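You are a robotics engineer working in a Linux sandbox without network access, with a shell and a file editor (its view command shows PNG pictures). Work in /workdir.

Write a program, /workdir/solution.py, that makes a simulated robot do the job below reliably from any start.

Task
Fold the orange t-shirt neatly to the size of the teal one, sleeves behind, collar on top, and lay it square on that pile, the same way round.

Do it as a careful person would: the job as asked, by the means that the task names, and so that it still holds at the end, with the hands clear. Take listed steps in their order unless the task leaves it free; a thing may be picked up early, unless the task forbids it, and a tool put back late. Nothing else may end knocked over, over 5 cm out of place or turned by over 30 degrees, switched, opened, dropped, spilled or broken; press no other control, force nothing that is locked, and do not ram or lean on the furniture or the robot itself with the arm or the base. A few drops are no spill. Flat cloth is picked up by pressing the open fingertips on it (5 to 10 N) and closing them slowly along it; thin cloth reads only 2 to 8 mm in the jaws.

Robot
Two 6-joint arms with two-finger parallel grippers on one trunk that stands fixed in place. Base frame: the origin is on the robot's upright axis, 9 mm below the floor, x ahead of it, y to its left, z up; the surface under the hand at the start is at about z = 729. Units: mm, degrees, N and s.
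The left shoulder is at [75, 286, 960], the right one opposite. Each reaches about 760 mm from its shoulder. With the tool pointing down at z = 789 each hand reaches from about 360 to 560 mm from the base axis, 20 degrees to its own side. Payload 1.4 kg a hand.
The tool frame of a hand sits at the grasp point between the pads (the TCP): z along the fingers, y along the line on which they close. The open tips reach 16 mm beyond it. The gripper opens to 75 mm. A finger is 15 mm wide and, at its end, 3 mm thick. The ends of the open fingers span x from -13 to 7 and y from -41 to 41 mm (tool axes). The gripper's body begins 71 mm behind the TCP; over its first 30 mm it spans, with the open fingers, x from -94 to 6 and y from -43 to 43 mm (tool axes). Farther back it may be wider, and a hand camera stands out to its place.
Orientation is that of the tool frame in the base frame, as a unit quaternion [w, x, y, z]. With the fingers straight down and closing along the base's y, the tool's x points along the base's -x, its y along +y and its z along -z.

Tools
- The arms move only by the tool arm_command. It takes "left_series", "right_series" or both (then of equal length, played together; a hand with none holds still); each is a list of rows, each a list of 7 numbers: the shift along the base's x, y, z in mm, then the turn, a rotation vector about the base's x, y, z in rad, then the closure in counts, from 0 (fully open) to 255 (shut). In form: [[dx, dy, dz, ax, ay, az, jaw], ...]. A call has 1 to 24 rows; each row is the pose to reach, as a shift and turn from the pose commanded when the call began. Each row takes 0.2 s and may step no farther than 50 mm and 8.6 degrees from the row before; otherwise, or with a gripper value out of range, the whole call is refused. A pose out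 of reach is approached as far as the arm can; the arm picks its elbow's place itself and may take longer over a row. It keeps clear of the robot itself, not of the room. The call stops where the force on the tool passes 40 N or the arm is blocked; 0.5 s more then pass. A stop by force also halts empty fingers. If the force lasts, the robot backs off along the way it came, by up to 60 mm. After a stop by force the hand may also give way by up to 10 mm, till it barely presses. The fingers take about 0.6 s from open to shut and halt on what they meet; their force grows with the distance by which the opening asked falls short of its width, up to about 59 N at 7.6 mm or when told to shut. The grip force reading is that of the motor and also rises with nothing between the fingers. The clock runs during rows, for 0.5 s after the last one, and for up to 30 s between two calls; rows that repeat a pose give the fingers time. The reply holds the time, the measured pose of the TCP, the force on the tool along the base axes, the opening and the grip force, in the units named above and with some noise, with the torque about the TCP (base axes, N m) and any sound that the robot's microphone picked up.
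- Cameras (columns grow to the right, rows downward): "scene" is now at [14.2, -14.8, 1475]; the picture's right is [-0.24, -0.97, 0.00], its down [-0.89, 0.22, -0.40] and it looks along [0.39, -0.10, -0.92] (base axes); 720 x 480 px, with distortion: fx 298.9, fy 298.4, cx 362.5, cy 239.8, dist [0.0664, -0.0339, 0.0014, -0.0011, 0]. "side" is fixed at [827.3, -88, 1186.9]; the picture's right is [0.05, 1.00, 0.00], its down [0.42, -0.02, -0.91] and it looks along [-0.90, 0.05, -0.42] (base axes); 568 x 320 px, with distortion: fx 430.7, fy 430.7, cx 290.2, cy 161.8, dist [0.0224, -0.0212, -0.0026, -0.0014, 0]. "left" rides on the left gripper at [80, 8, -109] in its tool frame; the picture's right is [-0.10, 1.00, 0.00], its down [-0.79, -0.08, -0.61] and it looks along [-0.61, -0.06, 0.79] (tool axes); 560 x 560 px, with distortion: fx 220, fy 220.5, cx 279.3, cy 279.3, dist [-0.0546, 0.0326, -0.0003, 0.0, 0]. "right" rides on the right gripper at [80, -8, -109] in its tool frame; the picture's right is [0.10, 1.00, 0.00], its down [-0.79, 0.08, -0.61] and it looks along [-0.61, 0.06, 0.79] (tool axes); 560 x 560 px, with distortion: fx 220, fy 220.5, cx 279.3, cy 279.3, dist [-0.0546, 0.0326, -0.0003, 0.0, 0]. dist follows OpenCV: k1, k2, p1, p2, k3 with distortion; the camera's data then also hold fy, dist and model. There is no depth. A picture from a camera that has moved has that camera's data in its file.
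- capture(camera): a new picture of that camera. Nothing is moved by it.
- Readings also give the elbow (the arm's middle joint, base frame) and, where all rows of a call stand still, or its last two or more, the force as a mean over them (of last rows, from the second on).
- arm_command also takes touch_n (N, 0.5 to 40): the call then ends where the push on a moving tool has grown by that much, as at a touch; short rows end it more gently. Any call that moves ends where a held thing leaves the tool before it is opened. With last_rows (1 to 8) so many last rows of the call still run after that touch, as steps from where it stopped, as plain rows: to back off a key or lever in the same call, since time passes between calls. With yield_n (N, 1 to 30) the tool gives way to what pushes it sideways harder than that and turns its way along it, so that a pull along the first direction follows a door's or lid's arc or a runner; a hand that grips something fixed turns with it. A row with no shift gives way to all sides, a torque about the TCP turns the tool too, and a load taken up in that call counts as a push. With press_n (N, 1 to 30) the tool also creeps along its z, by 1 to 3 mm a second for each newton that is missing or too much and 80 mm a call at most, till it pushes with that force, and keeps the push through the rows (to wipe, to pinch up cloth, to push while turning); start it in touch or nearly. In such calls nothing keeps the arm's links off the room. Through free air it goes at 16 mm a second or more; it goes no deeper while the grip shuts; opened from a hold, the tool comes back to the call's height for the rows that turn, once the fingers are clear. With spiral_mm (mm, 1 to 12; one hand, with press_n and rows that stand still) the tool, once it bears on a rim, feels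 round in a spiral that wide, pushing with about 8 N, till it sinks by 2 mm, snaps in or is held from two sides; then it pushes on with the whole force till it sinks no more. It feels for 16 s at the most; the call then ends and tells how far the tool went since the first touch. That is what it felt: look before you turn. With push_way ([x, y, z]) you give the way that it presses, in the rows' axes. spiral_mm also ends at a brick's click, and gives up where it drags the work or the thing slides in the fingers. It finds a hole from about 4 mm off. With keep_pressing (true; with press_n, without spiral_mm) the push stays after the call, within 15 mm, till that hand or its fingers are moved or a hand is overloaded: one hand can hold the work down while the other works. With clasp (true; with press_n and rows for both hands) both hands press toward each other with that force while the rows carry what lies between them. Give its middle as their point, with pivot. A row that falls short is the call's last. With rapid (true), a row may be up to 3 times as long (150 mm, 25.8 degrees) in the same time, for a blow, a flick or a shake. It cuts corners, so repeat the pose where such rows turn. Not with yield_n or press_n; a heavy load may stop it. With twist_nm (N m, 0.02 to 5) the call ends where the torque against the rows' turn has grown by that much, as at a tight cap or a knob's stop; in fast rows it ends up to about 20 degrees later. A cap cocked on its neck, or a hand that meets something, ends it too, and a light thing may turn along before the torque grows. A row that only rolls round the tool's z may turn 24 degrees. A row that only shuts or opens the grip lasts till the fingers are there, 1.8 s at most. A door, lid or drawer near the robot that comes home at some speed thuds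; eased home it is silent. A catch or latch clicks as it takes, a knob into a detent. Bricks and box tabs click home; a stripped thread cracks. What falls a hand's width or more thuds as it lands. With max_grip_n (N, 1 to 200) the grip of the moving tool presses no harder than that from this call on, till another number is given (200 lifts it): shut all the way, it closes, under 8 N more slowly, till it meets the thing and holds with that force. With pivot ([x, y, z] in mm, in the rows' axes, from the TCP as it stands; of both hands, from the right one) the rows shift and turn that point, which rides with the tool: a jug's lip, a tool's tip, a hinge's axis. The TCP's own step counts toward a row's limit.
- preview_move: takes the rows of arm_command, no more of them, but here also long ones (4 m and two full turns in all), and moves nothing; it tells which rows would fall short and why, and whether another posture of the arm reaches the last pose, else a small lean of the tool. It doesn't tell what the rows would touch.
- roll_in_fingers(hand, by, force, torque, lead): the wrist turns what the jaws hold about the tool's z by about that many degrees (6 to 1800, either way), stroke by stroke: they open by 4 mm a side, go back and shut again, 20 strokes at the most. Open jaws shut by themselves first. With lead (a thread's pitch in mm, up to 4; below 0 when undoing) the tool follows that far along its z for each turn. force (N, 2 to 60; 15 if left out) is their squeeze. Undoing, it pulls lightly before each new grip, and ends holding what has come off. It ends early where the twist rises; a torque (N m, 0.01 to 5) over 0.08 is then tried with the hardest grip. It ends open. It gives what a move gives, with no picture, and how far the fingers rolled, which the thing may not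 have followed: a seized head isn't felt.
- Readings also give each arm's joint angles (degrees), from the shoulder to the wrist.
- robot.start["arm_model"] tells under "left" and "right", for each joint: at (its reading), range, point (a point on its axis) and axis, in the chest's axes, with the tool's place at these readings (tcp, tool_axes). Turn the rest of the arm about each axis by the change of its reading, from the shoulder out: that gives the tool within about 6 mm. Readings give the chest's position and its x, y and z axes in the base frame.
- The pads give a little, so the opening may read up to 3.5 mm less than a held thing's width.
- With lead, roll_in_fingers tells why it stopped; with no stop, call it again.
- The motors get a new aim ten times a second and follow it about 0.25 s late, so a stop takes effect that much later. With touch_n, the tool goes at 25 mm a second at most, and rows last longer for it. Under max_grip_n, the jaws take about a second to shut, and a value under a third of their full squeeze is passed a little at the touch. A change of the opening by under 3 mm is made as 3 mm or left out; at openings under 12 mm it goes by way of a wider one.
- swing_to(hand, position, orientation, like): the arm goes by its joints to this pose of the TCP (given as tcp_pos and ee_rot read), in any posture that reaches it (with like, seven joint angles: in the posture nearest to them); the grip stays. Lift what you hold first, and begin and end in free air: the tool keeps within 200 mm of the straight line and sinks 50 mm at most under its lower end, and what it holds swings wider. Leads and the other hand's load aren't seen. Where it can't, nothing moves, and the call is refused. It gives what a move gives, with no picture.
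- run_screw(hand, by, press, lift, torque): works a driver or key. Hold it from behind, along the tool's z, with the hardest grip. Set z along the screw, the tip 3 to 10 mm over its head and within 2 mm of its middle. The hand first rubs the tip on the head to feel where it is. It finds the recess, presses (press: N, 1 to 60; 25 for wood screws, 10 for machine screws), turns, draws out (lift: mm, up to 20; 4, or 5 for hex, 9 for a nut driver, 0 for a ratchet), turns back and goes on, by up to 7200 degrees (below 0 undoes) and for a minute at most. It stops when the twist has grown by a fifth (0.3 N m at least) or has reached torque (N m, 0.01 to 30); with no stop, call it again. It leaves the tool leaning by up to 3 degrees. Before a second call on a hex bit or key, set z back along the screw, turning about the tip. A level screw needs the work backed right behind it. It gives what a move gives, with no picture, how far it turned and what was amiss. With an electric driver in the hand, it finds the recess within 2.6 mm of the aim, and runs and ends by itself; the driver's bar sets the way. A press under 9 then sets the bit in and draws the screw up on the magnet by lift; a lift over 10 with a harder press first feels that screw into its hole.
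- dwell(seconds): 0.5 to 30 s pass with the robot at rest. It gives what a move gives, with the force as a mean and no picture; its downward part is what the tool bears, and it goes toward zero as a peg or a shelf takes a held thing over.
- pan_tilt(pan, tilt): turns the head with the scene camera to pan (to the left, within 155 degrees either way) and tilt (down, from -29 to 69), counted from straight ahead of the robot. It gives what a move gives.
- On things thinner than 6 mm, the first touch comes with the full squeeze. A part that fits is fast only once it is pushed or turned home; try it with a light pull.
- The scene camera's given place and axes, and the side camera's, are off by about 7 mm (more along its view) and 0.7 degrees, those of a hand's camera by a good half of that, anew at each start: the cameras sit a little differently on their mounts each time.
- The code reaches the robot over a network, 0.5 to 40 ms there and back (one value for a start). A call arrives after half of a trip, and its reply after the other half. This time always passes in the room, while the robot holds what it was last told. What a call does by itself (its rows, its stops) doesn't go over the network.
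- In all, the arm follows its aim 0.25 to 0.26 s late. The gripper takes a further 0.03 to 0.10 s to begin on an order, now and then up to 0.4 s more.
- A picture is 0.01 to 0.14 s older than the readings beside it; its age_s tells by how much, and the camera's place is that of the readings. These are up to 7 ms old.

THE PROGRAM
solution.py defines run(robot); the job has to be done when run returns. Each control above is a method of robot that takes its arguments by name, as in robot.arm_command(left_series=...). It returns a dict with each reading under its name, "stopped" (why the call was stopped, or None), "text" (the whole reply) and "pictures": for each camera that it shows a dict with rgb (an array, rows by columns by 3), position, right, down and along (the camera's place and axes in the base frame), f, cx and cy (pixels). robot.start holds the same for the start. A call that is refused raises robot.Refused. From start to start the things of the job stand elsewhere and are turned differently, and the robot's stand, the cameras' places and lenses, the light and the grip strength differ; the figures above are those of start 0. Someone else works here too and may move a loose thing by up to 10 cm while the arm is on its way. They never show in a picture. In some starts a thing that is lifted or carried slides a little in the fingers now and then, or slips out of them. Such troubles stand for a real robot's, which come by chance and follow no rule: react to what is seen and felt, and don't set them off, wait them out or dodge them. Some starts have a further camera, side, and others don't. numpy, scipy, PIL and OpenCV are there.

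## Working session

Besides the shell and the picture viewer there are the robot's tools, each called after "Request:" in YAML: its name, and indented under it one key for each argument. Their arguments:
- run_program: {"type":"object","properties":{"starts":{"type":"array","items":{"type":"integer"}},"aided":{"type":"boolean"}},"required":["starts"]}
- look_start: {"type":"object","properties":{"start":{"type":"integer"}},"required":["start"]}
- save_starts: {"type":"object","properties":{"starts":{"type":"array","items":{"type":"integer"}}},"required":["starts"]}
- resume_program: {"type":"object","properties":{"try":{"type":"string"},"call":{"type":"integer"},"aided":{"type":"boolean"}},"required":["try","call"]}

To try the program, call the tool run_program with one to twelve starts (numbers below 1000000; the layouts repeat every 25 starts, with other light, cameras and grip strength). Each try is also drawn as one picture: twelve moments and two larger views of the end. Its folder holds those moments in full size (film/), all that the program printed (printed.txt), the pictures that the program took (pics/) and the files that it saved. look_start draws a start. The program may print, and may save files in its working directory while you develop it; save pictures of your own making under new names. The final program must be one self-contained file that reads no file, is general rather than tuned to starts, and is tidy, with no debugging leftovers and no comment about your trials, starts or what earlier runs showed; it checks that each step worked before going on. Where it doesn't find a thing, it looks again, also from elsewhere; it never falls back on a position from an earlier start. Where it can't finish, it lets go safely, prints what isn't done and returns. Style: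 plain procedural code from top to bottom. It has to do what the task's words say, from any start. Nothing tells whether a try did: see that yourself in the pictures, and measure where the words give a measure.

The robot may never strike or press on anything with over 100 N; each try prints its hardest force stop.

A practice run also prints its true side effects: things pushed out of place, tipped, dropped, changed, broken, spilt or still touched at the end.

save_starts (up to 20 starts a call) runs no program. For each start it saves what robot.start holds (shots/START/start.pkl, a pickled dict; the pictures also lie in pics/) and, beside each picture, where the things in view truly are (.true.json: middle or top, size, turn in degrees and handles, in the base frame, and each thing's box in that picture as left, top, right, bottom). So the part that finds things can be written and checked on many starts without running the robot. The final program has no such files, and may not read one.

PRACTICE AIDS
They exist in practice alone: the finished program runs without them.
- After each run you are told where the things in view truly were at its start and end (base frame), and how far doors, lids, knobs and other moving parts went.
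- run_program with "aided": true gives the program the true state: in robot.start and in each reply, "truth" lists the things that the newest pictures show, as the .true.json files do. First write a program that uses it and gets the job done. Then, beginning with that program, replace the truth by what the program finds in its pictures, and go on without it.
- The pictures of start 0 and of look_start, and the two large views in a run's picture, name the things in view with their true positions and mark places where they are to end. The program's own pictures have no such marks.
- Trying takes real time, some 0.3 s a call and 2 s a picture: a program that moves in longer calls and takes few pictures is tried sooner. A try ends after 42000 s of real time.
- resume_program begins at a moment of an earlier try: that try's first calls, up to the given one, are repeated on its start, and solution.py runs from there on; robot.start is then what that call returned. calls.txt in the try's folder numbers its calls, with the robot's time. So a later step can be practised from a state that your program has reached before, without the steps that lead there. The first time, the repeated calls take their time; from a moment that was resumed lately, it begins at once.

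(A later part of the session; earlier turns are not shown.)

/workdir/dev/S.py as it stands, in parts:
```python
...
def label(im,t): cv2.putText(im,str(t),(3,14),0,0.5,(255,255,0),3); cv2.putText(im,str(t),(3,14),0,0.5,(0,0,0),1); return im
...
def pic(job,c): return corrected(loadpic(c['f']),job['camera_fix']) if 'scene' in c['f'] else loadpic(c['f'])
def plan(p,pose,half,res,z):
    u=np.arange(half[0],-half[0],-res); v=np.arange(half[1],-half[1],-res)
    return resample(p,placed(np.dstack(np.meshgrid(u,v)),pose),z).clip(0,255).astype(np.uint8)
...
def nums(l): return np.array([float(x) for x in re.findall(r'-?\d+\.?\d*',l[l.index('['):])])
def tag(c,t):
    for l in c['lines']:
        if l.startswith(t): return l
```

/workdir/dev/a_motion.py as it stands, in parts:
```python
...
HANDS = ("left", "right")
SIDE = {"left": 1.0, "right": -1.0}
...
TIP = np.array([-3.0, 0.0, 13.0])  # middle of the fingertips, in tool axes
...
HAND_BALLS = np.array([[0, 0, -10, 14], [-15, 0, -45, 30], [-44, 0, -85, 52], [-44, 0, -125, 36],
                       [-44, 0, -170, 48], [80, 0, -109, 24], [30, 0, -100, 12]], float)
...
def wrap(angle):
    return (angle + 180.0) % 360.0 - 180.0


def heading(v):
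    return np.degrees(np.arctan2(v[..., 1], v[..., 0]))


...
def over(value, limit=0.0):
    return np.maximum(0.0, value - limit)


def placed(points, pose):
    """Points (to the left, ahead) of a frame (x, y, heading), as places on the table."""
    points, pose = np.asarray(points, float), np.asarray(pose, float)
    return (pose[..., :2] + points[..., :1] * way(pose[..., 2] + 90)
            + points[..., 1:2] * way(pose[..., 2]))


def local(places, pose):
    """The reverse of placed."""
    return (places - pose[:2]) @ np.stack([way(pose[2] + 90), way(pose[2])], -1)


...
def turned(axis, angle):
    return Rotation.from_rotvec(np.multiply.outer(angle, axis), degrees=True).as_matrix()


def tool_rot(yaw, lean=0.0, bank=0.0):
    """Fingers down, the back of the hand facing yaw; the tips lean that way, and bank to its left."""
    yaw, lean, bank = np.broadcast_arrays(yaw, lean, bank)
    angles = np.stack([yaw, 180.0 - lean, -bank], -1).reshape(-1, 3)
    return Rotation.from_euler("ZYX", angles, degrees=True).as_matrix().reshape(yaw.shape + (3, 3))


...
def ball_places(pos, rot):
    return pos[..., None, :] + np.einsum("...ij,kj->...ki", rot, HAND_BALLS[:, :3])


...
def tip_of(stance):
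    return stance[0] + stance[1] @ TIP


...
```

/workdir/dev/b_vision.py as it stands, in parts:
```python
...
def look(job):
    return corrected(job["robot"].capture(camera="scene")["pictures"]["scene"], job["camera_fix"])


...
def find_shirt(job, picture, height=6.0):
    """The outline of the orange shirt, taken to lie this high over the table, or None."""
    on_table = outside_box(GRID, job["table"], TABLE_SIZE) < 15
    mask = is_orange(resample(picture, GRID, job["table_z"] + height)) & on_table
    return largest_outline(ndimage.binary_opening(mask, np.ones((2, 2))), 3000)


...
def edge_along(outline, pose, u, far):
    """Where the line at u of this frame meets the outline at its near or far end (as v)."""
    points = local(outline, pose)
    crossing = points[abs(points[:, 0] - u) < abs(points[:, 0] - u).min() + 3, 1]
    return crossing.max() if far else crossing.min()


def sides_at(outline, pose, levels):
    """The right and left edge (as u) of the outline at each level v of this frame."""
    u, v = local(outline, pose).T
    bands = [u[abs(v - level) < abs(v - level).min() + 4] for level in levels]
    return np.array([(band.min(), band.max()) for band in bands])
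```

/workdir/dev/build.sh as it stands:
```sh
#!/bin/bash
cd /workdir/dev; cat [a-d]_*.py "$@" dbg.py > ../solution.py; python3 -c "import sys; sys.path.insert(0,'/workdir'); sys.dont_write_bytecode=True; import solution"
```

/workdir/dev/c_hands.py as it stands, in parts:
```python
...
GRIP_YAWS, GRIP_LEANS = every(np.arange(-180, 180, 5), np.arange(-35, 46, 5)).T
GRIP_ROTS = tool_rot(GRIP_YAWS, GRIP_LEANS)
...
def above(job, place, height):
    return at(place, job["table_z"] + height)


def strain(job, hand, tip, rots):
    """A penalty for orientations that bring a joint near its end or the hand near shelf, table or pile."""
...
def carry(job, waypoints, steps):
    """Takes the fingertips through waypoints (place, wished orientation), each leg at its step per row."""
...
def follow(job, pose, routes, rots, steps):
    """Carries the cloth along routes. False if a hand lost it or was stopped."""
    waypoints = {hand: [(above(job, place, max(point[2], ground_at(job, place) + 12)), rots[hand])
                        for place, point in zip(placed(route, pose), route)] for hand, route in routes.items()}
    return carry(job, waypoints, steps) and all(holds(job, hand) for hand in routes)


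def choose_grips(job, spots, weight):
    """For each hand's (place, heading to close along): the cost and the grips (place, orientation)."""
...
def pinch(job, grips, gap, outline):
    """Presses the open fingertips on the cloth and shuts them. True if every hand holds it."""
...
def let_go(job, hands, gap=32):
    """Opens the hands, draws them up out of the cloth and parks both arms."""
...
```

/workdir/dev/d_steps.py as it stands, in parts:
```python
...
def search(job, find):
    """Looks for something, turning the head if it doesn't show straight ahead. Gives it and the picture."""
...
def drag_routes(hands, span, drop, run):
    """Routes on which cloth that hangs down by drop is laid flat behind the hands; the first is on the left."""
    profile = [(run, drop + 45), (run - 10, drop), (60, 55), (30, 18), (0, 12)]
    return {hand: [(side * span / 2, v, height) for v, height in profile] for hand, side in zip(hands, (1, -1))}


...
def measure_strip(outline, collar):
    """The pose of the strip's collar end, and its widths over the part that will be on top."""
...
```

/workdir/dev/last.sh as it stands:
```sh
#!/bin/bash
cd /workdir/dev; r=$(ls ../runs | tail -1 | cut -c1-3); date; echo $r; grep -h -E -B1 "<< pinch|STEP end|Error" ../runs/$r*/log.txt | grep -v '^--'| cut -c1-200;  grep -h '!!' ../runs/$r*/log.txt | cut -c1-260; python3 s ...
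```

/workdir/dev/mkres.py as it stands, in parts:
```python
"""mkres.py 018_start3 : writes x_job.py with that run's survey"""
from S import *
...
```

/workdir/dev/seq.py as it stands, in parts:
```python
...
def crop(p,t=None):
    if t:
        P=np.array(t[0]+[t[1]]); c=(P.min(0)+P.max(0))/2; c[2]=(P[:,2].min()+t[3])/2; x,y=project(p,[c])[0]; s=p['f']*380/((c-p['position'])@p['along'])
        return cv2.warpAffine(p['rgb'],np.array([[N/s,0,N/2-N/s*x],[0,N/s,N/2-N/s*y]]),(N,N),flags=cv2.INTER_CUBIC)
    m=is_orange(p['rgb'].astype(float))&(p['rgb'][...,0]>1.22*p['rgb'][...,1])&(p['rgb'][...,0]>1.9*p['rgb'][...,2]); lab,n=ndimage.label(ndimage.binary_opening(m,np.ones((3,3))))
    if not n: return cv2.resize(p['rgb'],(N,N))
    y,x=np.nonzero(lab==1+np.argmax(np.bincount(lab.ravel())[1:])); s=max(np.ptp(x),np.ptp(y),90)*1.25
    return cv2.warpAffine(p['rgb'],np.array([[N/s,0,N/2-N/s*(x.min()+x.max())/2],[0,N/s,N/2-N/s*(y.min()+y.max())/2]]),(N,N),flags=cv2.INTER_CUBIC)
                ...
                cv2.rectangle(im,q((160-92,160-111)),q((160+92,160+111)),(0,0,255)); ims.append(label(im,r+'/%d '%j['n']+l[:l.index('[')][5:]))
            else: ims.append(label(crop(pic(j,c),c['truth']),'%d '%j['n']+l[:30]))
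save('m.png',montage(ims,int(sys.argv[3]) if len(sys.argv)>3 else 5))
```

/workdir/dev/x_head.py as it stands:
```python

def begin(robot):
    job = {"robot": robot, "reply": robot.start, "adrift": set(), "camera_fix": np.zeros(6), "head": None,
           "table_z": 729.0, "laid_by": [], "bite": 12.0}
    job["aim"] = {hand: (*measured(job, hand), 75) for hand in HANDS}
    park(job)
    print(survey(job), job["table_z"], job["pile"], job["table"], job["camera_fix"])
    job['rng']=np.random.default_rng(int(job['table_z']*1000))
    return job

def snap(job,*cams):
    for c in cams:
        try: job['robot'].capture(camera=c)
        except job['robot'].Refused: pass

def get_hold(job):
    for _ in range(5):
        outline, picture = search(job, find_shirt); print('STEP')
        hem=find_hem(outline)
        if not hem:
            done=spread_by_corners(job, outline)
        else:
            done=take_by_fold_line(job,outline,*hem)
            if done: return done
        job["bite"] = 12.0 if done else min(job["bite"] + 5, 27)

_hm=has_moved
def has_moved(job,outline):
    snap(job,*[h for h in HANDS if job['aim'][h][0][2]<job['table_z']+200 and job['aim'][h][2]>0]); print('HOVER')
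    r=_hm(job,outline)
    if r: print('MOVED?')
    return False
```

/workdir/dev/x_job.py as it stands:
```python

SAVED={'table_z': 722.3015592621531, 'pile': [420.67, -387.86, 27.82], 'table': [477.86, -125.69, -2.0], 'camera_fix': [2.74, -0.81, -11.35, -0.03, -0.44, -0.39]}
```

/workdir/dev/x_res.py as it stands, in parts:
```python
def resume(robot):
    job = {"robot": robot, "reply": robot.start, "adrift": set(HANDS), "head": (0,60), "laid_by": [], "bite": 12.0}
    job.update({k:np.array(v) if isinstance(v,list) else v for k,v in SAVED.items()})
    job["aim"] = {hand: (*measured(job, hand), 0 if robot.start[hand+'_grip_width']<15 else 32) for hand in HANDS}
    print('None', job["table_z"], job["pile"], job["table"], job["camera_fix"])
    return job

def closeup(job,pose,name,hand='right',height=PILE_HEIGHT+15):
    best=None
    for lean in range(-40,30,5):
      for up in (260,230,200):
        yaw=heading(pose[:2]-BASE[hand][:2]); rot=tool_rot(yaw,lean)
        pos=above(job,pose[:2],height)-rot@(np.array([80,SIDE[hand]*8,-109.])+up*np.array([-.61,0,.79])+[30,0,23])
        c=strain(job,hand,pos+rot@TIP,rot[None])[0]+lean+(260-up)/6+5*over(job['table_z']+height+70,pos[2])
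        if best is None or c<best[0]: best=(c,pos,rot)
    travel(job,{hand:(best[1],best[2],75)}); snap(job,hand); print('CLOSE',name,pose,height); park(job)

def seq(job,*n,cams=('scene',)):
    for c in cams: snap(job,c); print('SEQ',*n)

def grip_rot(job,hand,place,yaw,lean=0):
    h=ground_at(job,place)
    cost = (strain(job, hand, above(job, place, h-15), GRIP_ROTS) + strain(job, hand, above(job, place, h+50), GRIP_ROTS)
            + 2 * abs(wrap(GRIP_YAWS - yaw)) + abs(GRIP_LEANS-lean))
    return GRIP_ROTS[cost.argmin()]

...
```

View /workdir/tmp/m.png

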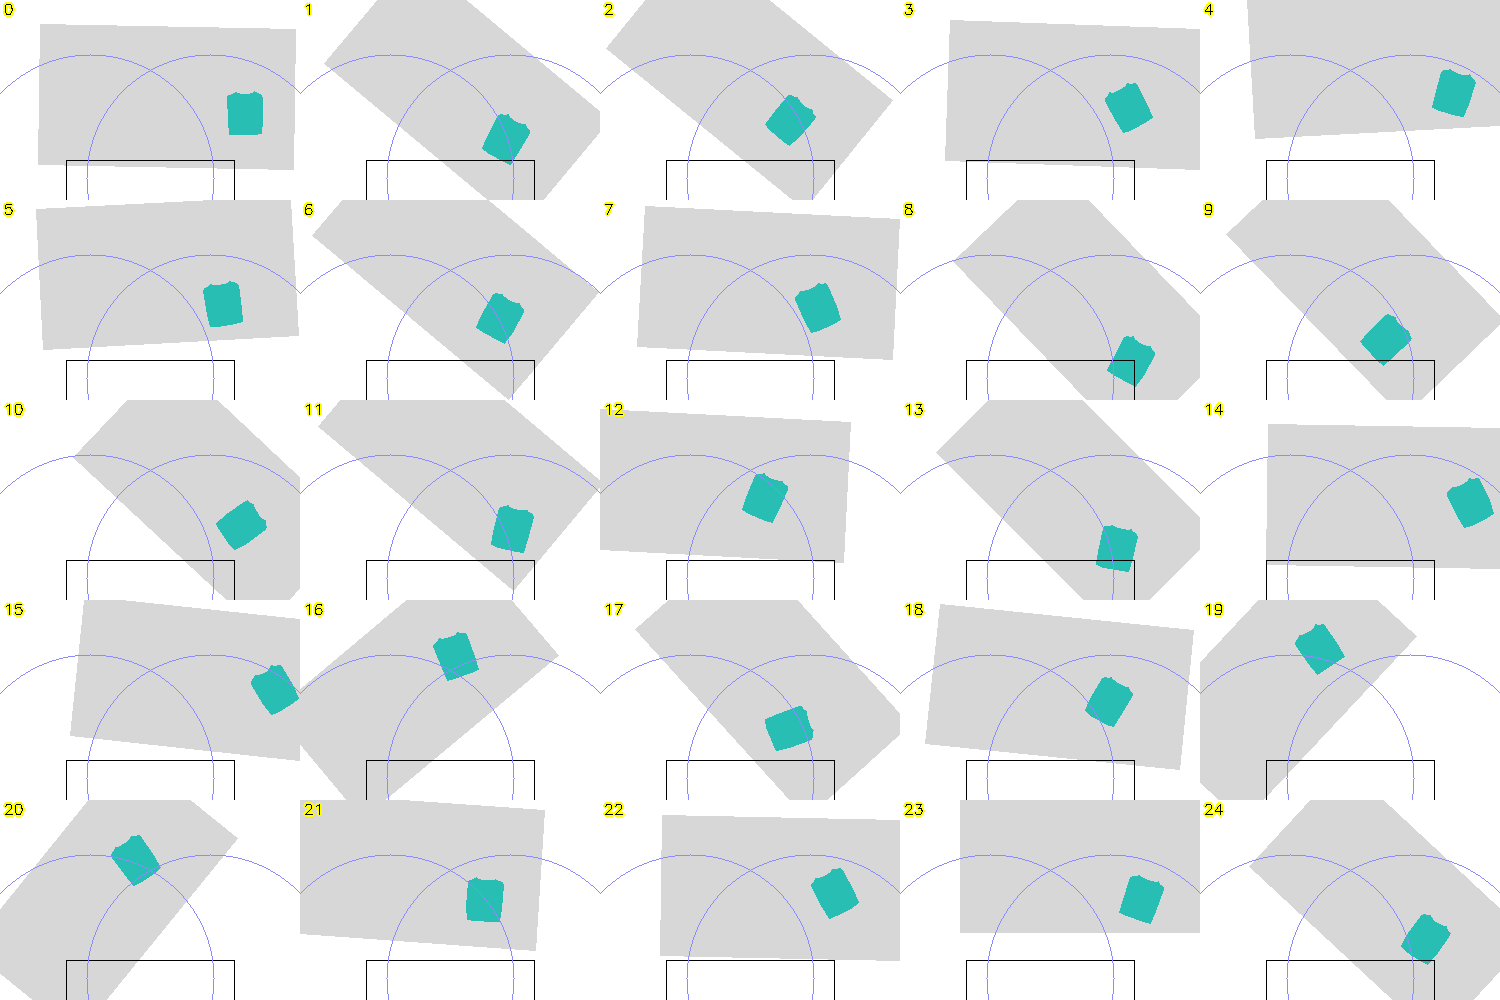

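```bash
cd /workdir/dev; python3 - <<'E'
from S import *
exec(open('x_job.py').read()); job={k:np.array(v) for k,v in SAVED.items()}
def best(job,strip,hands,u=68,need=45):
    o=[]
    for h,s in zip(hands,(1,-1)):
        p=placed([s*u,0],strip)
        dev=abs(wrap(2*(GRIP_YAWS+90-strip[2])))/2
        c=strain(job,h,above(job,p,-15),GRIP_ROTS)+strain(job,h,above(job,p,40),GRIP_ROTS)+dev**2/20+abs(GRIP_LEANS)/10
        b=np.argsort(c)[:300]; o.append((c[b],b,ball_places(above(job,p,0)-GRIP_ROTS[b]@TIP,GRIP_ROTS[b]),dev))
    ap=np.linalg.norm(o[0][2][:,None,:,None]-o[1][2][None,:,None],axis=-1); room=(ap-HAND_BALLS[:,3,None]-HAND_BALLS[:,3]).min((2,3))
    t=o[0][0][:,None]+o[1][0]+10*over(need,room); i,k=np.unravel_index(t.argmin(),t.shape)
    return round(t.min()),hands[0],[(GRIP_YAWS[q[1][m]],GRIP_LEANS[q[1][m]],q[3][q[1][m]]) for q,m in zip(o,(i,k))]
for x,y in [(465,-8),(400,-50),(400,100),(500,150)]:
    for a in (88,60,45,30,120,135):
        print(x,y,a,*[str(min(best(job,np.array([x,y,a]),h) for h in itertools.permutations(HANDS))).replace('np.float64','')])
E
```

```text
465 -8 88 (117, 'left', [((-5.0), (35.0), (3.0)), ((45.0), (25.0), (47.0))])
465 -8 60 (84, 'left', [((-30.0), (30.0), (0.0)), ((-70.0), (-15.0), (40.0))])
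465 -8 45 (7, 'left', [((-45.0), (35.0), (0.0)), ((130.0), (20.0), (5.0))])
465 -8 30 (5, 'left', [((-60.0), (25.0), (0.0)), ((-60.0), (-25.0), (0.0))])
465 -8 120 (86, 'right', [((30.0), (20.0), (0.0)), ((-110.0), (35.0), (40.0))])
465 -8 135 (17, 'right', [((45.0), (30.0), (0.0)), ((-120.0), (25.0), (15.0))])
400 -50 88 (64, 'left', [((-5.0), (35.0), (3.0)), ((-35.0), (-15.0), (33.0))])
400 -50 60 (7, 'left', [((-30.0), (35.0), (0.0)), ((-35.0), (-20.0), (5.0))])
400 -50 45 (5, 'left', [((-45.0), (25.0), (0.0)), ((-45.0), (-25.0), (0.0))])
400 -50 30 (5, 'left', [((-60.0), (25.0), (0.0)), ((-60.0), (-25.0), (0.0))])
400 -50 120 (7, 'right', [((30.0), (35.0), (0.0)), ((-145.0), (20.0), (5.0))])
400 -50 135 (6, 'right', [((45.0), (20.0), (0.0)), ((-135.0), (35.0), (0.0))])
400 100 88 (42, 'right', [((-5.0), (35.0), (3.0)), ((25.0), (-15.0), (27.0))])
400 100 60 (50, 'left', [((-30.0), (25.0), (0.0)), ((-60.0), (-25.0), (30.0))])
400 100 45 (7, 'left', [((-45.0), (30.0), (0.0)), ((130.0), (25.0), (5.0))])
400 100 30 (5, 'left', [((-60.0), (25.0), (0.0)), ((-60.0), (-25.0), (0.0))])
400 100 120 (6, 'right', [((30.0), (35.0), (0.0)), ((30.0), (-20.0), (0.0))])
400 100 135 (5, 'right', [((45.0), (25.0), (0.0)), ((45.0), (-25.0), (0.0))])
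500 150 88 (103, 'right', [((170.0), (-25.0), (8.0)), ((-40.0), (15.0), (38.0))])
500 150 60 (206, 'right', [((5.0), (40.0), (35.0)), ((-70.0), (25.0), (40.0))])
500 150 45 (218, 'left', [((-45.0), (35.0), (0.0)), ((20.0), (35.0), (65.0))])
500 150 30 (107, 'left', [((-60.0), (25.0), (0.0)), ((75.0), (35.0), (45.0))])
500 150 120 (67, 'right', [((30.0), (35.0), (0.0)), ((-115.0), (20.0), (35.0))])
500 150 135 (26, 'right', [((45.0), (30.0), (0.0)), ((-115.0), (25.0), (20.0))])
```

```bash
cd /workdir/dev; cat > x_t.py <<'E'

def run(robot):
    job=resume(robot); let_go(job,HANDS)
    outline, picture = search(job, find_shirt)
    strip, widths = measure_strip(find_shirt(job, picture, 12), 90)
    print("STEP strip", strip, widths)
    V=-228; U={'left':-66,'right':66}
    P={h:placed([U[h],V],strip) for h in HANDS}
    R={'left':grip_rot(job,'left',P['left'],-20,10),'right':grip_rot(job,'right',P['right'],5,35)}
    if not pinch(job,{'left':(P['left'],R['left'])},40,outline): return
    R['left']=turned(np.array([1.,0,0]),-42)@R['left']
    carry(job,{'left':[(above(job,P['left'],20),R['left'])]},[20])
    if not pinch(job,{'right':(P['right'],R['right'])},40,outline): return
    seq(job,'pinched')
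    for leg in ([(-220,60),(-170,150)],[(-75,215),(-65,228)],[(-110,185),(-170,120)],[(-235,50),(-262,20)]):
        follow(job,strip,{h:[(U[h]*1.05,v,z) for v,z in leg] for h in HANDS},R,[25,25]); seq(job,leg[-1],cams=('scene','side') if leg[-1][1]>200 else ('scene',))
    let_go(job, HANDS, 40)
    pose=np.r_[placed([0,-150],strip),strip[2]]; look(job); print('STEP end',pose); closeup(job,pose,'H1',height=20)
E
./build.sh x_head.py x_job.py x_res.py x_t.py
```

```text
(no output)
```

Request:
resume_program:
  try: "018_start3"
  call: 114
  aided: true

```text
start 3: the program ran to its end; ended at 197 s after 36 calls; force stops 0; side effects: none; picture: runs/022_start3/film.png
truly, at the start (base frame, mm): orange t-shirt middle [358.0, -102.0, 753.0], its own corners (two of the hem, then the upper outer ends) [[323.0, -113.0, 724.0], [369.0, -123.0, 724.0], [417.0, -171.0, 724.0], [329.0, -11.0, 724.0]], the middle of its top edge [415.0, -70.0, 724.0], 21% lying open; folded teal t-shirt middle [417.0, -384.0, 754.0], turned -63.0 degrees; folded blue t-shirt middle [413.0, -386.0, 733.0], turned -66.0 degrees
truly, at the end (base frame, mm): orange t-shirt middle [468.0, 43.0, 736.0], its own corners (two of the hem, then the upper outer ends) [[379.0, 114.0, 725.0], [590.0, 105.0, 725.0], [499.0, 134.0, 724.0], [443.0, 91.0, 729.0]], the middle of its top edge [442.0, 161.0, 725.0], 36% lying open; folded teal t-shirt middle [417.0, -384.0, 754.0], turned -63.0 degrees; folded blue t-shirt middle [413.0, -386.0, 733.0], turned -66.0 degrees
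```

```bash
/workdir/dev/last.sh
```

```text
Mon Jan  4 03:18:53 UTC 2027
022
#12 t165.5 arm_c n1 | l [534 -21 746] F[-3  4  9] w2.8
<< pinch l [522. -13.] yaw-20 lean20 True
#19 t177.6 arm_c n1 | r [400   9 746] F[-2 -3  7] w4.0
<< pinch r [390.  -7.] yaw5 lean35 True
#33 capture scene ([[379.0, 114.0, 725.0], [590.0, 105.0, 725.0], [499.0, 134.0, 724.0], [443.0, 91.0, 729.0]], [442.0, 161.0, 725.0], 0.36, 763.0)
STEP end [458.83  68.01  87.62]
```

View /workdir/tmp/m.png

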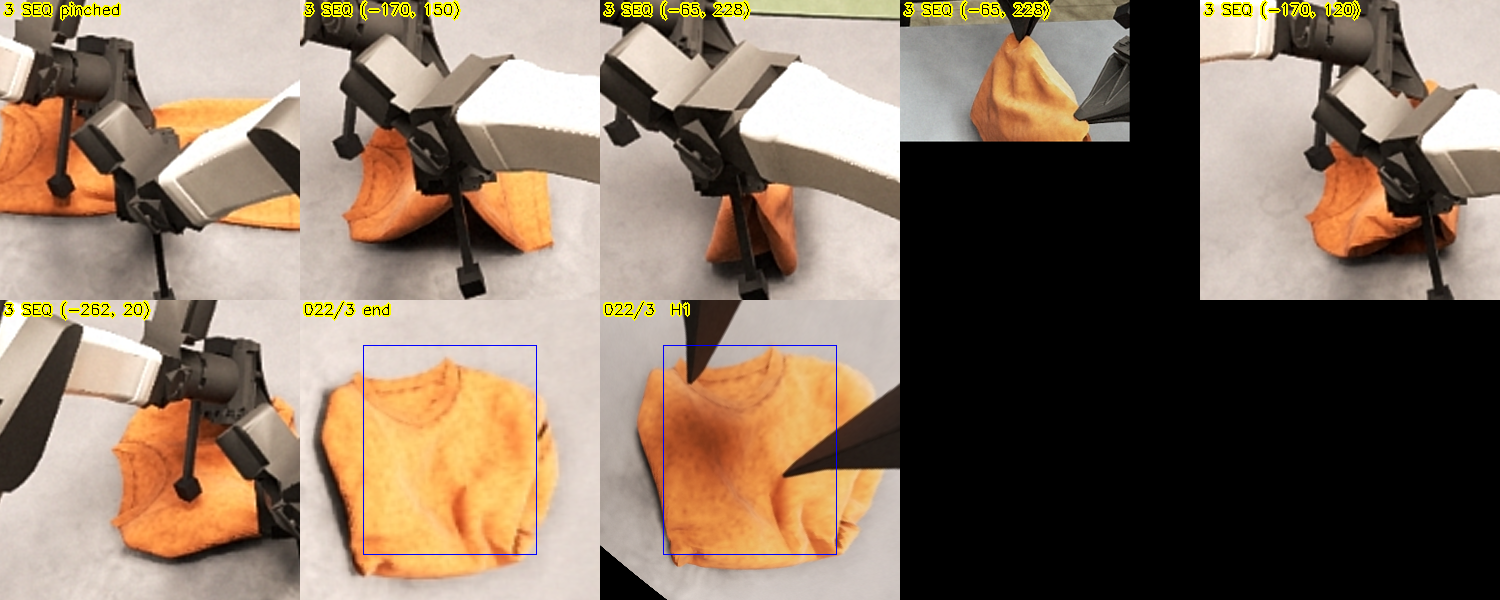

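```bash
cd /workdir/dev
cat > x_t.py <<'E'

def arc(a,b,rise,n=6):
    return [(*(a+(b-a)*(1-np.cos(t))/2), 14+rise*np.sin(t)**1.3) for t in np.linspace(0,np.pi,n+1)[1:]]
def run(robot):
    job=resume(robot); R={h:tool_rot(-SIDE[h]*10,10) for h in HANDS}
    carry(job,{h:[(tip_of(job['aim'][h])+[-40,0,400],job['aim'][h][1])] for h in HANDS},[60])
    pose=np.array([305.,-10,0])
    follow(job,pose,drag_routes(HANDS,360,355,330),R,[60,20,45,30,20]); seq(job,'laid')
    let_go(job,HANDS)
    o=find_shirt(job,look(job)); print('SEQ S1'); q=local(o,pose)
    corner=q[np.argmax(q@[-1,1])]; tip=q[np.argmax(q@[0.45,1])]; near=np.median([edge_along(o,pose,u,False) for u in (0,50,100)])
    print(corner,tip,near)
    corner=corner+[10,-14]; tip=tip+[-12,-12]
    cost,grips=choose_grips(job,{'left':(placed(tip,pose),0),'right':(placed(corner,pose),0)},0.3); print(cost)
    if not pinch(job,grips,32,o): return
    R={h:grips[h][1] for h in HANDS}
    fold={'left':near+182+7,'right':near+170+7}
    routes={h:arc(p,np.array([p[0],2*fold[h]-p[1]]),0.85*(p[1]-fold[h])) for h,p in zip(HANDS,(tip,corner))}
    follow(job,pose,{h:r[:3] for h,r in routes.items()},R,[25]*3); seq(job,'mid')
    follow(job,pose,{h:r[3:] for h,r in routes.items()},R,[25]*3); seq(job,'over')
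    let_go(job,HANDS)
    o=find_shirt(job,look(job),12); strip,w=measure_strip(o,90); print('SEQ S2',strip,w); seq(job,'S2',cams=('side',))
E
./build.sh x_head.py x_job.py x_res.py x_t.py; sed -i "s/p\['f'\]\*380/p['f']*max(380,1.25*np.ptp(P,axis=0).max())/" seq.py
```

```text
(no output)
```

Request:
resume_program:
  try: "018_start3"
  call: 114
  aided: true

```text
start 3: the program ran to its end; ended at 176 s after 25 calls; force stops 0; side effects: none; picture: runs/023_start3/film.png
truly, at the start (base frame, mm): orange t-shirt middle [358.0, -102.0, 753.0], its own corners (two of the hem, then the upper outer ends) [[323.0, -113.0, 724.0], [369.0, -123.0, 724.0], [417.0, -171.0, 724.0], [329.0, -11.0, 724.0]], the middle of its top edge [415.0, -70.0, 724.0], 21% lying open; folded teal t-shirt middle [417.0, -384.0, 754.0], turned -63.0 degrees; folded blue t-shirt middle [413.0, -386.0, 733.0], turned -66.0 degrees
truly, at the end (base frame, mm): orange t-shirt middle [382.0, 30.0, 732.0], its own corners (two of the hem, then the upper outer ends) [[403.0, -183.0, 745.0], [355.0, -191.0, 729.0], [454.0, 139.0, 730.0], [350.0, 116.0, 749.0]], the middle of its top edge [399.0, 210.0, 729.0], 46% lying open; folded teal t-shirt middle [417.0, -384.0, 754.0], turned -63.0 degrees; folded blue t-shirt middle [413.0, -386.0, 733.0], turned -66.0 degrees
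```

```bash
/workdir/dev/last.sh; grep -A3 -B1 "SEQ S" /workdir/runs/023*/log.txt | cut -c1-200
```

```text
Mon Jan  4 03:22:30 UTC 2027
023
#16 t166.4 arm_c n1 | l [586  98 742] F[-6  1  8] w2.2 | r [ 498 -179  741] F[-3 -1  7] w2.5
<< pinch l [578.  98.] yaw-70 lean20 r [ 494. -178.] yaw90 lean0 True
#9 capture scene ([[495.0, -189.0, 724.0], [341.0, -189.0, 729.0], [432.0, 143.0, 732.0], [578.0, 120.0, 724.0]], [377.0, 212.0, 730.0], 0.68, 764.0)
SEQ S1
[-178.  203.] [120. 285.] -33.0
20.0
#10 t162.7 arm_c n10 | l [573 101 874] F[-11   4  -1] w31.6 | r [ 495 -179  874] F[-2  0  0] w31.6
--
#24 capture scene ([[403.0, -183.0, 745.0], [355.0, -191.0, 729.0], [454.0, 139.0, 730.0], [350.0, 116.0, 749.0]], [399.0, 210.0, 729.0], 0.46, 764.0)
SEQ S2 [393.43 229.33  83.98] [171.58 173.78 175.77 174.72 177.13 171.37 163.2  146.87]
#25 capture side ([[403.0, -183.0, 745.0], [355.0, -191.0, 729.0], [454.0, 139.0, 730.0], [350.0, 116.0, 749.0]], [399.0, 210.0, 729.0], 0.46, 764.0)
SEQ S2
```

View /workdir/tmp/m.png

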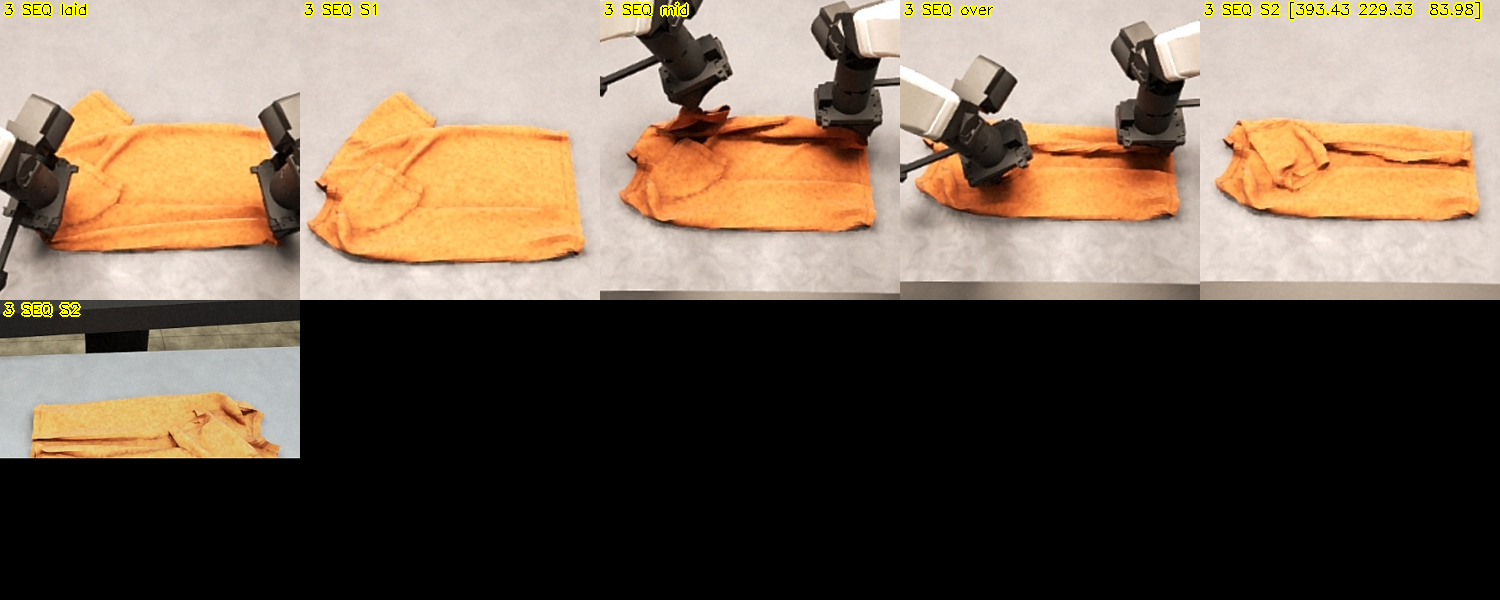

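```bash
cd /workdir/dev; python3 - <<'E'
s=open('seq.py').read()
s=s.replace("            else: ims","            elif t=='PLAN':\n                v=nums(l); ims.append(label(plan(pic(j,c),v[:3],(235,235),470/N,j['table_z']+12),'%d '%j['n']+l[5:l.index('[')]))\n            else: ims")
s=s.replace("N=300","N=1500//(int(sys.argv[3]) if len(sys.argv)>3 else 5)")
open('seq.py','w').write(s)
s=open('last.sh').read().replace("SEQ,CLOSE","SEQ,PLAN,CLOSE").replace('}" 5','}" ${2:-5}'); open('last.sh','w').write(s)
E
cat > x_t.py <<'E'

def arc(a,b,rise,n=6,z0=14,z1=14):
    return [(*(a+(b-a)*(1-np.cos(t))/2), z0+(z1-z0)*t/np.pi+rise*np.sin(t)**1.6) for t in np.linspace(0,np.pi,n+1)[1:]]
def run(robot):
    job=resume(robot); R={h:tool_rot(-SIDE[h]*10,10) for h in HANDS}
    carry(job,{h:[(tip_of(job['aim'][h])+[-40,0,400],job['aim'][h][1])] for h in HANDS},[60])
    pose=np.array([305.,-10,0]); mid=np.array([420.,10,0])
    follow(job,pose,{h:[(SIDE[h]*186,v,z) for v,z in [(385,410),(385,335),(60,50),(30,18),(0,12)]] for h in HANDS},R,[60,20,45,30,20])
    let_go(job,HANDS)
    o=find_shirt(job,look(job)); print('PLAN S1',mid); q=local(o,pose)
    corner=q[np.argmax(q@[-1,1])]; tip=q[np.argmax(q@[0.45,1])]; near=np.median([edge_along(o,pose,u,False) for u in (0,50,100)])
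    print(corner,tip,near)
    corner=corner+[10,-14]; tip=tip+[-8,-14]
    cost,grips=choose_grips(job,{'left':(placed(tip,pose),0),'right':(placed(corner,pose),0)},0.3); print(cost)
    if not pinch(job,grips,32,o): return
    R={h:grips[h][1] for h in HANDS}
    fold={'left':near+188+7,'right':near+170+7}
    routes={h:arc(p,np.array([p[0],2*fold[h]-p[1]]),0.85*(p[1]-fold[h])) for h,p in zip(HANDS,(tip,corner))}
    follow(job,pose,routes,R,[25]*6)
    let_go(job,HANDS)
    o=find_shirt(job,look(job),12); strip,w=measure_strip(o,90); print('PLAN S2',mid,strip,w)
    U={'left':-70,'right':70}; Q={h:np.array([U[h],edge_along(o,strip,U[h],True)-14]) for h in HANDS}
    P={h:placed(Q[h],strip) for h in HANDS}
    R={'left':grip_rot(job,'left',P['left'],-20,-10),'right':grip_rot(job,'right',P['right'],5,35)}
    if not pinch(job,{'left':(P['left'],R['left'])},32,o): return
    R['left']=tool_rot(-60,25)
    carry(job,{'left':[(above(job,P['left'],20),R['left'])]},[20])
    if not pinch(job,{'right':(P['right'],R['right'])},32,o): return
    seq(job,'pinched')
    routes={h:arc(Q[h],np.array([U[h]*1.04,-2*232-Q[h][1]]),170,8,14,24) for h in HANDS}
    R={'left':tool_rot(-60,35),'right':tool_rot(15,25)}
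    for a,b in ((0,4),(4,8)):
        follow(job,strip,{h:r[a:b] for h,r in routes.items()},R,[30]*4); seq(job,b,cams=('side',))
    let_go(job, HANDS)
    pose=np.r_[placed([0,-340],strip),strip[2]+180]; look(job); print('PLAN end',pose); closeup(job,pose,'H4',height=20)
E
./build.sh x_head.py x_job.py x_res.py x_t.py
```

```text
(no output)
```

Request:
resume_program:
  try: "018_start3"
  call: 114
  aided: true

```text
start 3: the program ran to its end; ended at 192 s after 31 calls; force stops 0; side effects: guest tee is still touched; picture: runs/024_start3/film.png
truly, at the start (base frame, mm): orange t-shirt middle [358.0, -102.0, 753.0], its own corners (two of the hem, then the upper outer ends) [[323.0, -113.0, 724.0], [369.0, -123.0, 724.0], [417.0, -171.0, 724.0], [329.0, -11.0, 724.0]], the middle of its top edge [415.0, -70.0, 724.0], 21% lying open; folded teal t-shirt middle [417.0, -384.0, 754.0], turned -63.0 degrees; folded blue t-shirt middle [413.0, -386.0, 733.0], turned -66.0 degrees
truly, at the end (base frame, mm): orange t-shirt middle [395.0, 43.0, 731.0], its own corners (two of the hem, then the upper outer ends) [[402.0, -178.0, 737.0], [371.0, -180.0, 734.0], [456.0, 146.0, 735.0], [359.0, 140.0, 746.0]], the middle of its top edge [406.0, 235.0, 724.0], 47% lying open; folded teal t-shirt middle [417.0, -384.0, 754.0], turned -63.0 degrees; folded blue t-shirt middle [413.0, -386.0, 733.0], turned -66.0 degrees
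```

```bash
/workdir/dev/last.sh "" 4; grep -A1 -B1 "PLAN" /workdir/runs/024*/log.txt | cut -c1-200
```

```text
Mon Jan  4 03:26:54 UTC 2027
024
#16 t167.4 arm_c n1 | l [617 112 742] F[-3  2  7] w2.5 | r [ 524 -176  741] F[-5 -1  7] w2.2
<< pinch l [606. 112.] yaw-60 lean25 r [ 522. -176.] yaw90 lean0 True
#27 t183.3 arm_c n1 | l [474 198 742] F[0 0 7] w1.9
<< pinch l [473. 200.] yaw-20 lean-10 True
#31 t191.8 swing n0 | r [ 188 -541  996] F[ 2 -1  1] w32.2
<< pinch r [332. 200.] yaw5 lean30 False
#29 t187.9 arm_c n14 | r [397 124 891] F[-1  2  1] w32.2 !! right hand out of reach, approached as far as the arm can: row 13 (row 13: the arm would meet the other arm; short by 23.0 mm and 2.0 degrees)
#9 capture scene ([[523.0, -189.0, 724.0], [356.0, -188.0, 735.0], [437.0, 136.0, 733.0], [607.0, 131.0, 725.0]], [377.0, 225.0, 724.0], 0.73, 761.0)
PLAN S1 [420.  10.   0.]
[-176.  231.] [130. 315.] -21.0
--
#21 capture scene ([[404.0, -191.0, 737.0], [366.0, -189.0, 734.0], [451.0, 130.0, 737.0], [359.0, 128.0, 743.0]], [403.0, 224.0, 724.0], 0.46, 761.0)
PLAN S2 [420.  10.   0.] [406.81 236.2   83.68] [167.85 171.83 171.83 173.16 173.82 173.6  163.   155.05]
#22 t179.0 arm_c n9 | l [471 199 873] F[-9  2  0] w32.5
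```

View /workdir/tmp/m.png

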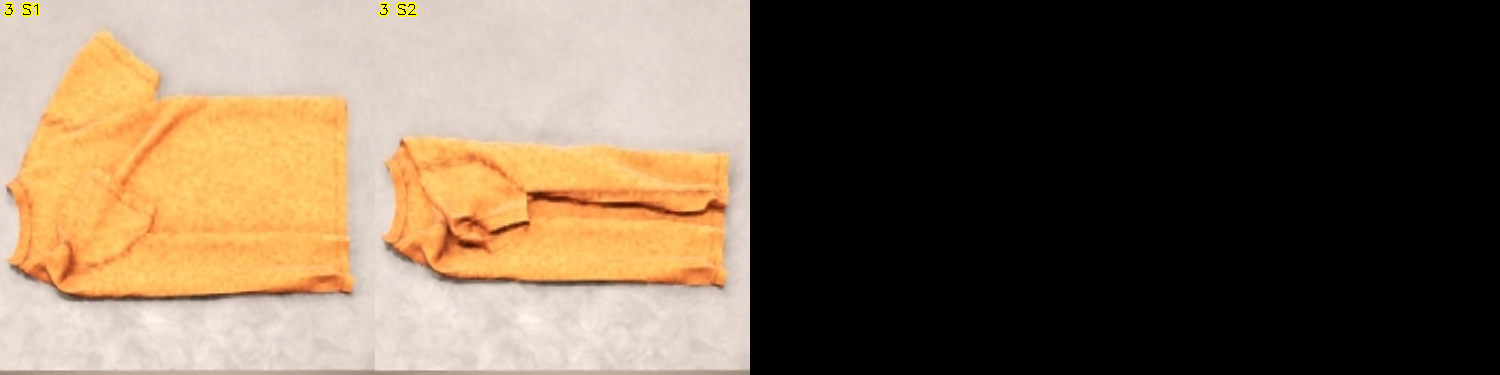

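```bash
cd /workdir/dev; python3 - <<'E'
s=open('x_t.py').read()
open('x_res.py','a').write(s[:s.index('def run')])
s=s[s.index('def run'):]
s=s.replace("R={h:tool_rot(-SIDE[h]*10,10) for h in HANDS}","Y={h:heading(job['aim'][h][1][:,1])-90 for h in HANDS}; print(Y); R={h:tool_rot(np.sign(wrap(Y[h]))*90) for h in HANDS}")
s=s.replace("near+188+7","near+188+12").replace("near+170+7","near+165+7")
s=s[:s.index("    U={")]+'''    hand='right'
    u=sides_at(o,strip,[-390]).mean(); Q=np.array([u,edge_along(o,strip,u,False)+14]); P=placed(Q,strip)
    R={hand:grip_rot(job,hand,P,strip[2])}
    if not pinch(job,{hand:(P,R[hand])},64,o): return
    seq(job,'pinched',cams=('side',))
    routes={hand:arc(Q,np.array([0,-40]),170,8,14,30)}
    for a,b in ((0,4),(4,8)):
        follow(job,strip,{h:r[a:b] for h,r in routes.items()},{hand:tool_rot(strip[2],-10*b)},[30]*4); seq(job,b,cams=('side',))
    let_go(job, [hand],64)
    pose=np.r_[placed([0,-111],strip),strip[2]]; look(job); print('PLAN end',pose); seq(job,'end',cams=('side',))
'''
open('x_t.py','w').write('\n'+s)
E
./build.sh x_head.py x_job.py x_res.py x_t.py
```

```text
(no output)
```

Request:
resume_program:
  try: "018_start3"
  call: 114
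  aided: true

```text
start 3: the program ran to its end; ended at 200 s after 36 calls; force stops 0; side effects: none; picture: runs/025_start3/film.png
truly, at the start (base frame, mm): orange t-shirt middle [358.0, -102.0, 753.0], its own corners (two of the hem, then the upper outer ends) [[323.0, -113.0, 724.0], [369.0, -123.0, 724.0], [417.0, -171.0, 724.0], [329.0, -11.0, 724.0]], the middle of its top edge [415.0, -70.0, 724.0], 21% lying open; folded teal t-shirt middle [417.0, -384.0, 754.0], turned -63.0 degrees; folded blue t-shirt middle [413.0, -386.0, 733.0], turned -66.0 degrees
truly, at the end (base frame, mm): orange t-shirt middle [412.0, 106.0, 737.0], its own corners (two of the hem, then the upper outer ends) [[408.0, 234.0, 724.0], [420.0, 187.0, 763.0], [472.0, 115.0, 728.0], [494.0, 111.0, 738.0]], the middle of its top edge [403.0, 195.0, 724.0], 24% lying open; folded teal t-shirt middle [417.0, -384.0, 754.0], turned -63.0 degrees; folded blue t-shirt middle [413.0, -386.0, 733.0], turned -66.0 degrees
```

```bash
/workdir/dev/last.sh "" 4; grep -B1 "PLAN" /workdir/runs/025*/log.txt | cut -c1-200; sed -n 2p /workdir/runs/025*/log.txt
```

```text
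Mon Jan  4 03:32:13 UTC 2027
025
#15 t167.1 arm_c n1 | l [556 156 742] F[ 1 -1  8] w2.2 | r [ 549 -187  741] F[1 0 7] w2.2
<< pinch l [552. 154.] yaw-90 lean5 r [ 544. -186.] yaw90 lean0 True
#26 t185.7 arm_c n1 | r [ 396 -193  743] F[-2  0 10] w7.8
<< pinch r [ 392. -190.] yaw85 lean0 True
#3 t155.1 arm_c n1 | l [307 174 744] F[1 0 0] w31.6 | r [ 322 -192  747] F[0 0 1] w31.6 !! right hand out of reach, approached as far as the arm can: row 1 (row 1: the arm can't take that pose from this posture; short by 0.0 mm and 3.0 degrees)
#8 capture scene ([[548.0, -197.0, 724.0], [367.0, -196.0, 739.0], [453.0, 134.0, 729.0], [519.0, 114.0, 724.0]], [384.0, 217.0, 724.0], 0.71, 746.0)
PLAN S1 [420.  10.   0.]
--
#20 capture scene ([[405.0, -196.0, 734.0], [372.0, -196.0, 739.0], [478.0, 130.0, 728.0], [499.0, 126.0, 738.0]], [412.0, 216.0, 724.0], 0.51, 754.0)
PLAN S2 [420.  10.   0.] [425.25 231.09  84.97] [176.9  179.24 179.24 188.85 200.81 197.35 183.4  185.05]
--
#35 capture scene ([[408.0, 234.0, 724.0], [420.0, 187.0, 763.0], [472.0, 115.0, 728.0], [494.0, 111.0, 738.0]], [403.0, 195.0, 724.0], 0.24, 770.0)
PLAN end [415.51 120.51  84.97]
{'left': np.float64(68.06107337727883), 'right': np.float64(68.55350634763829)}
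```

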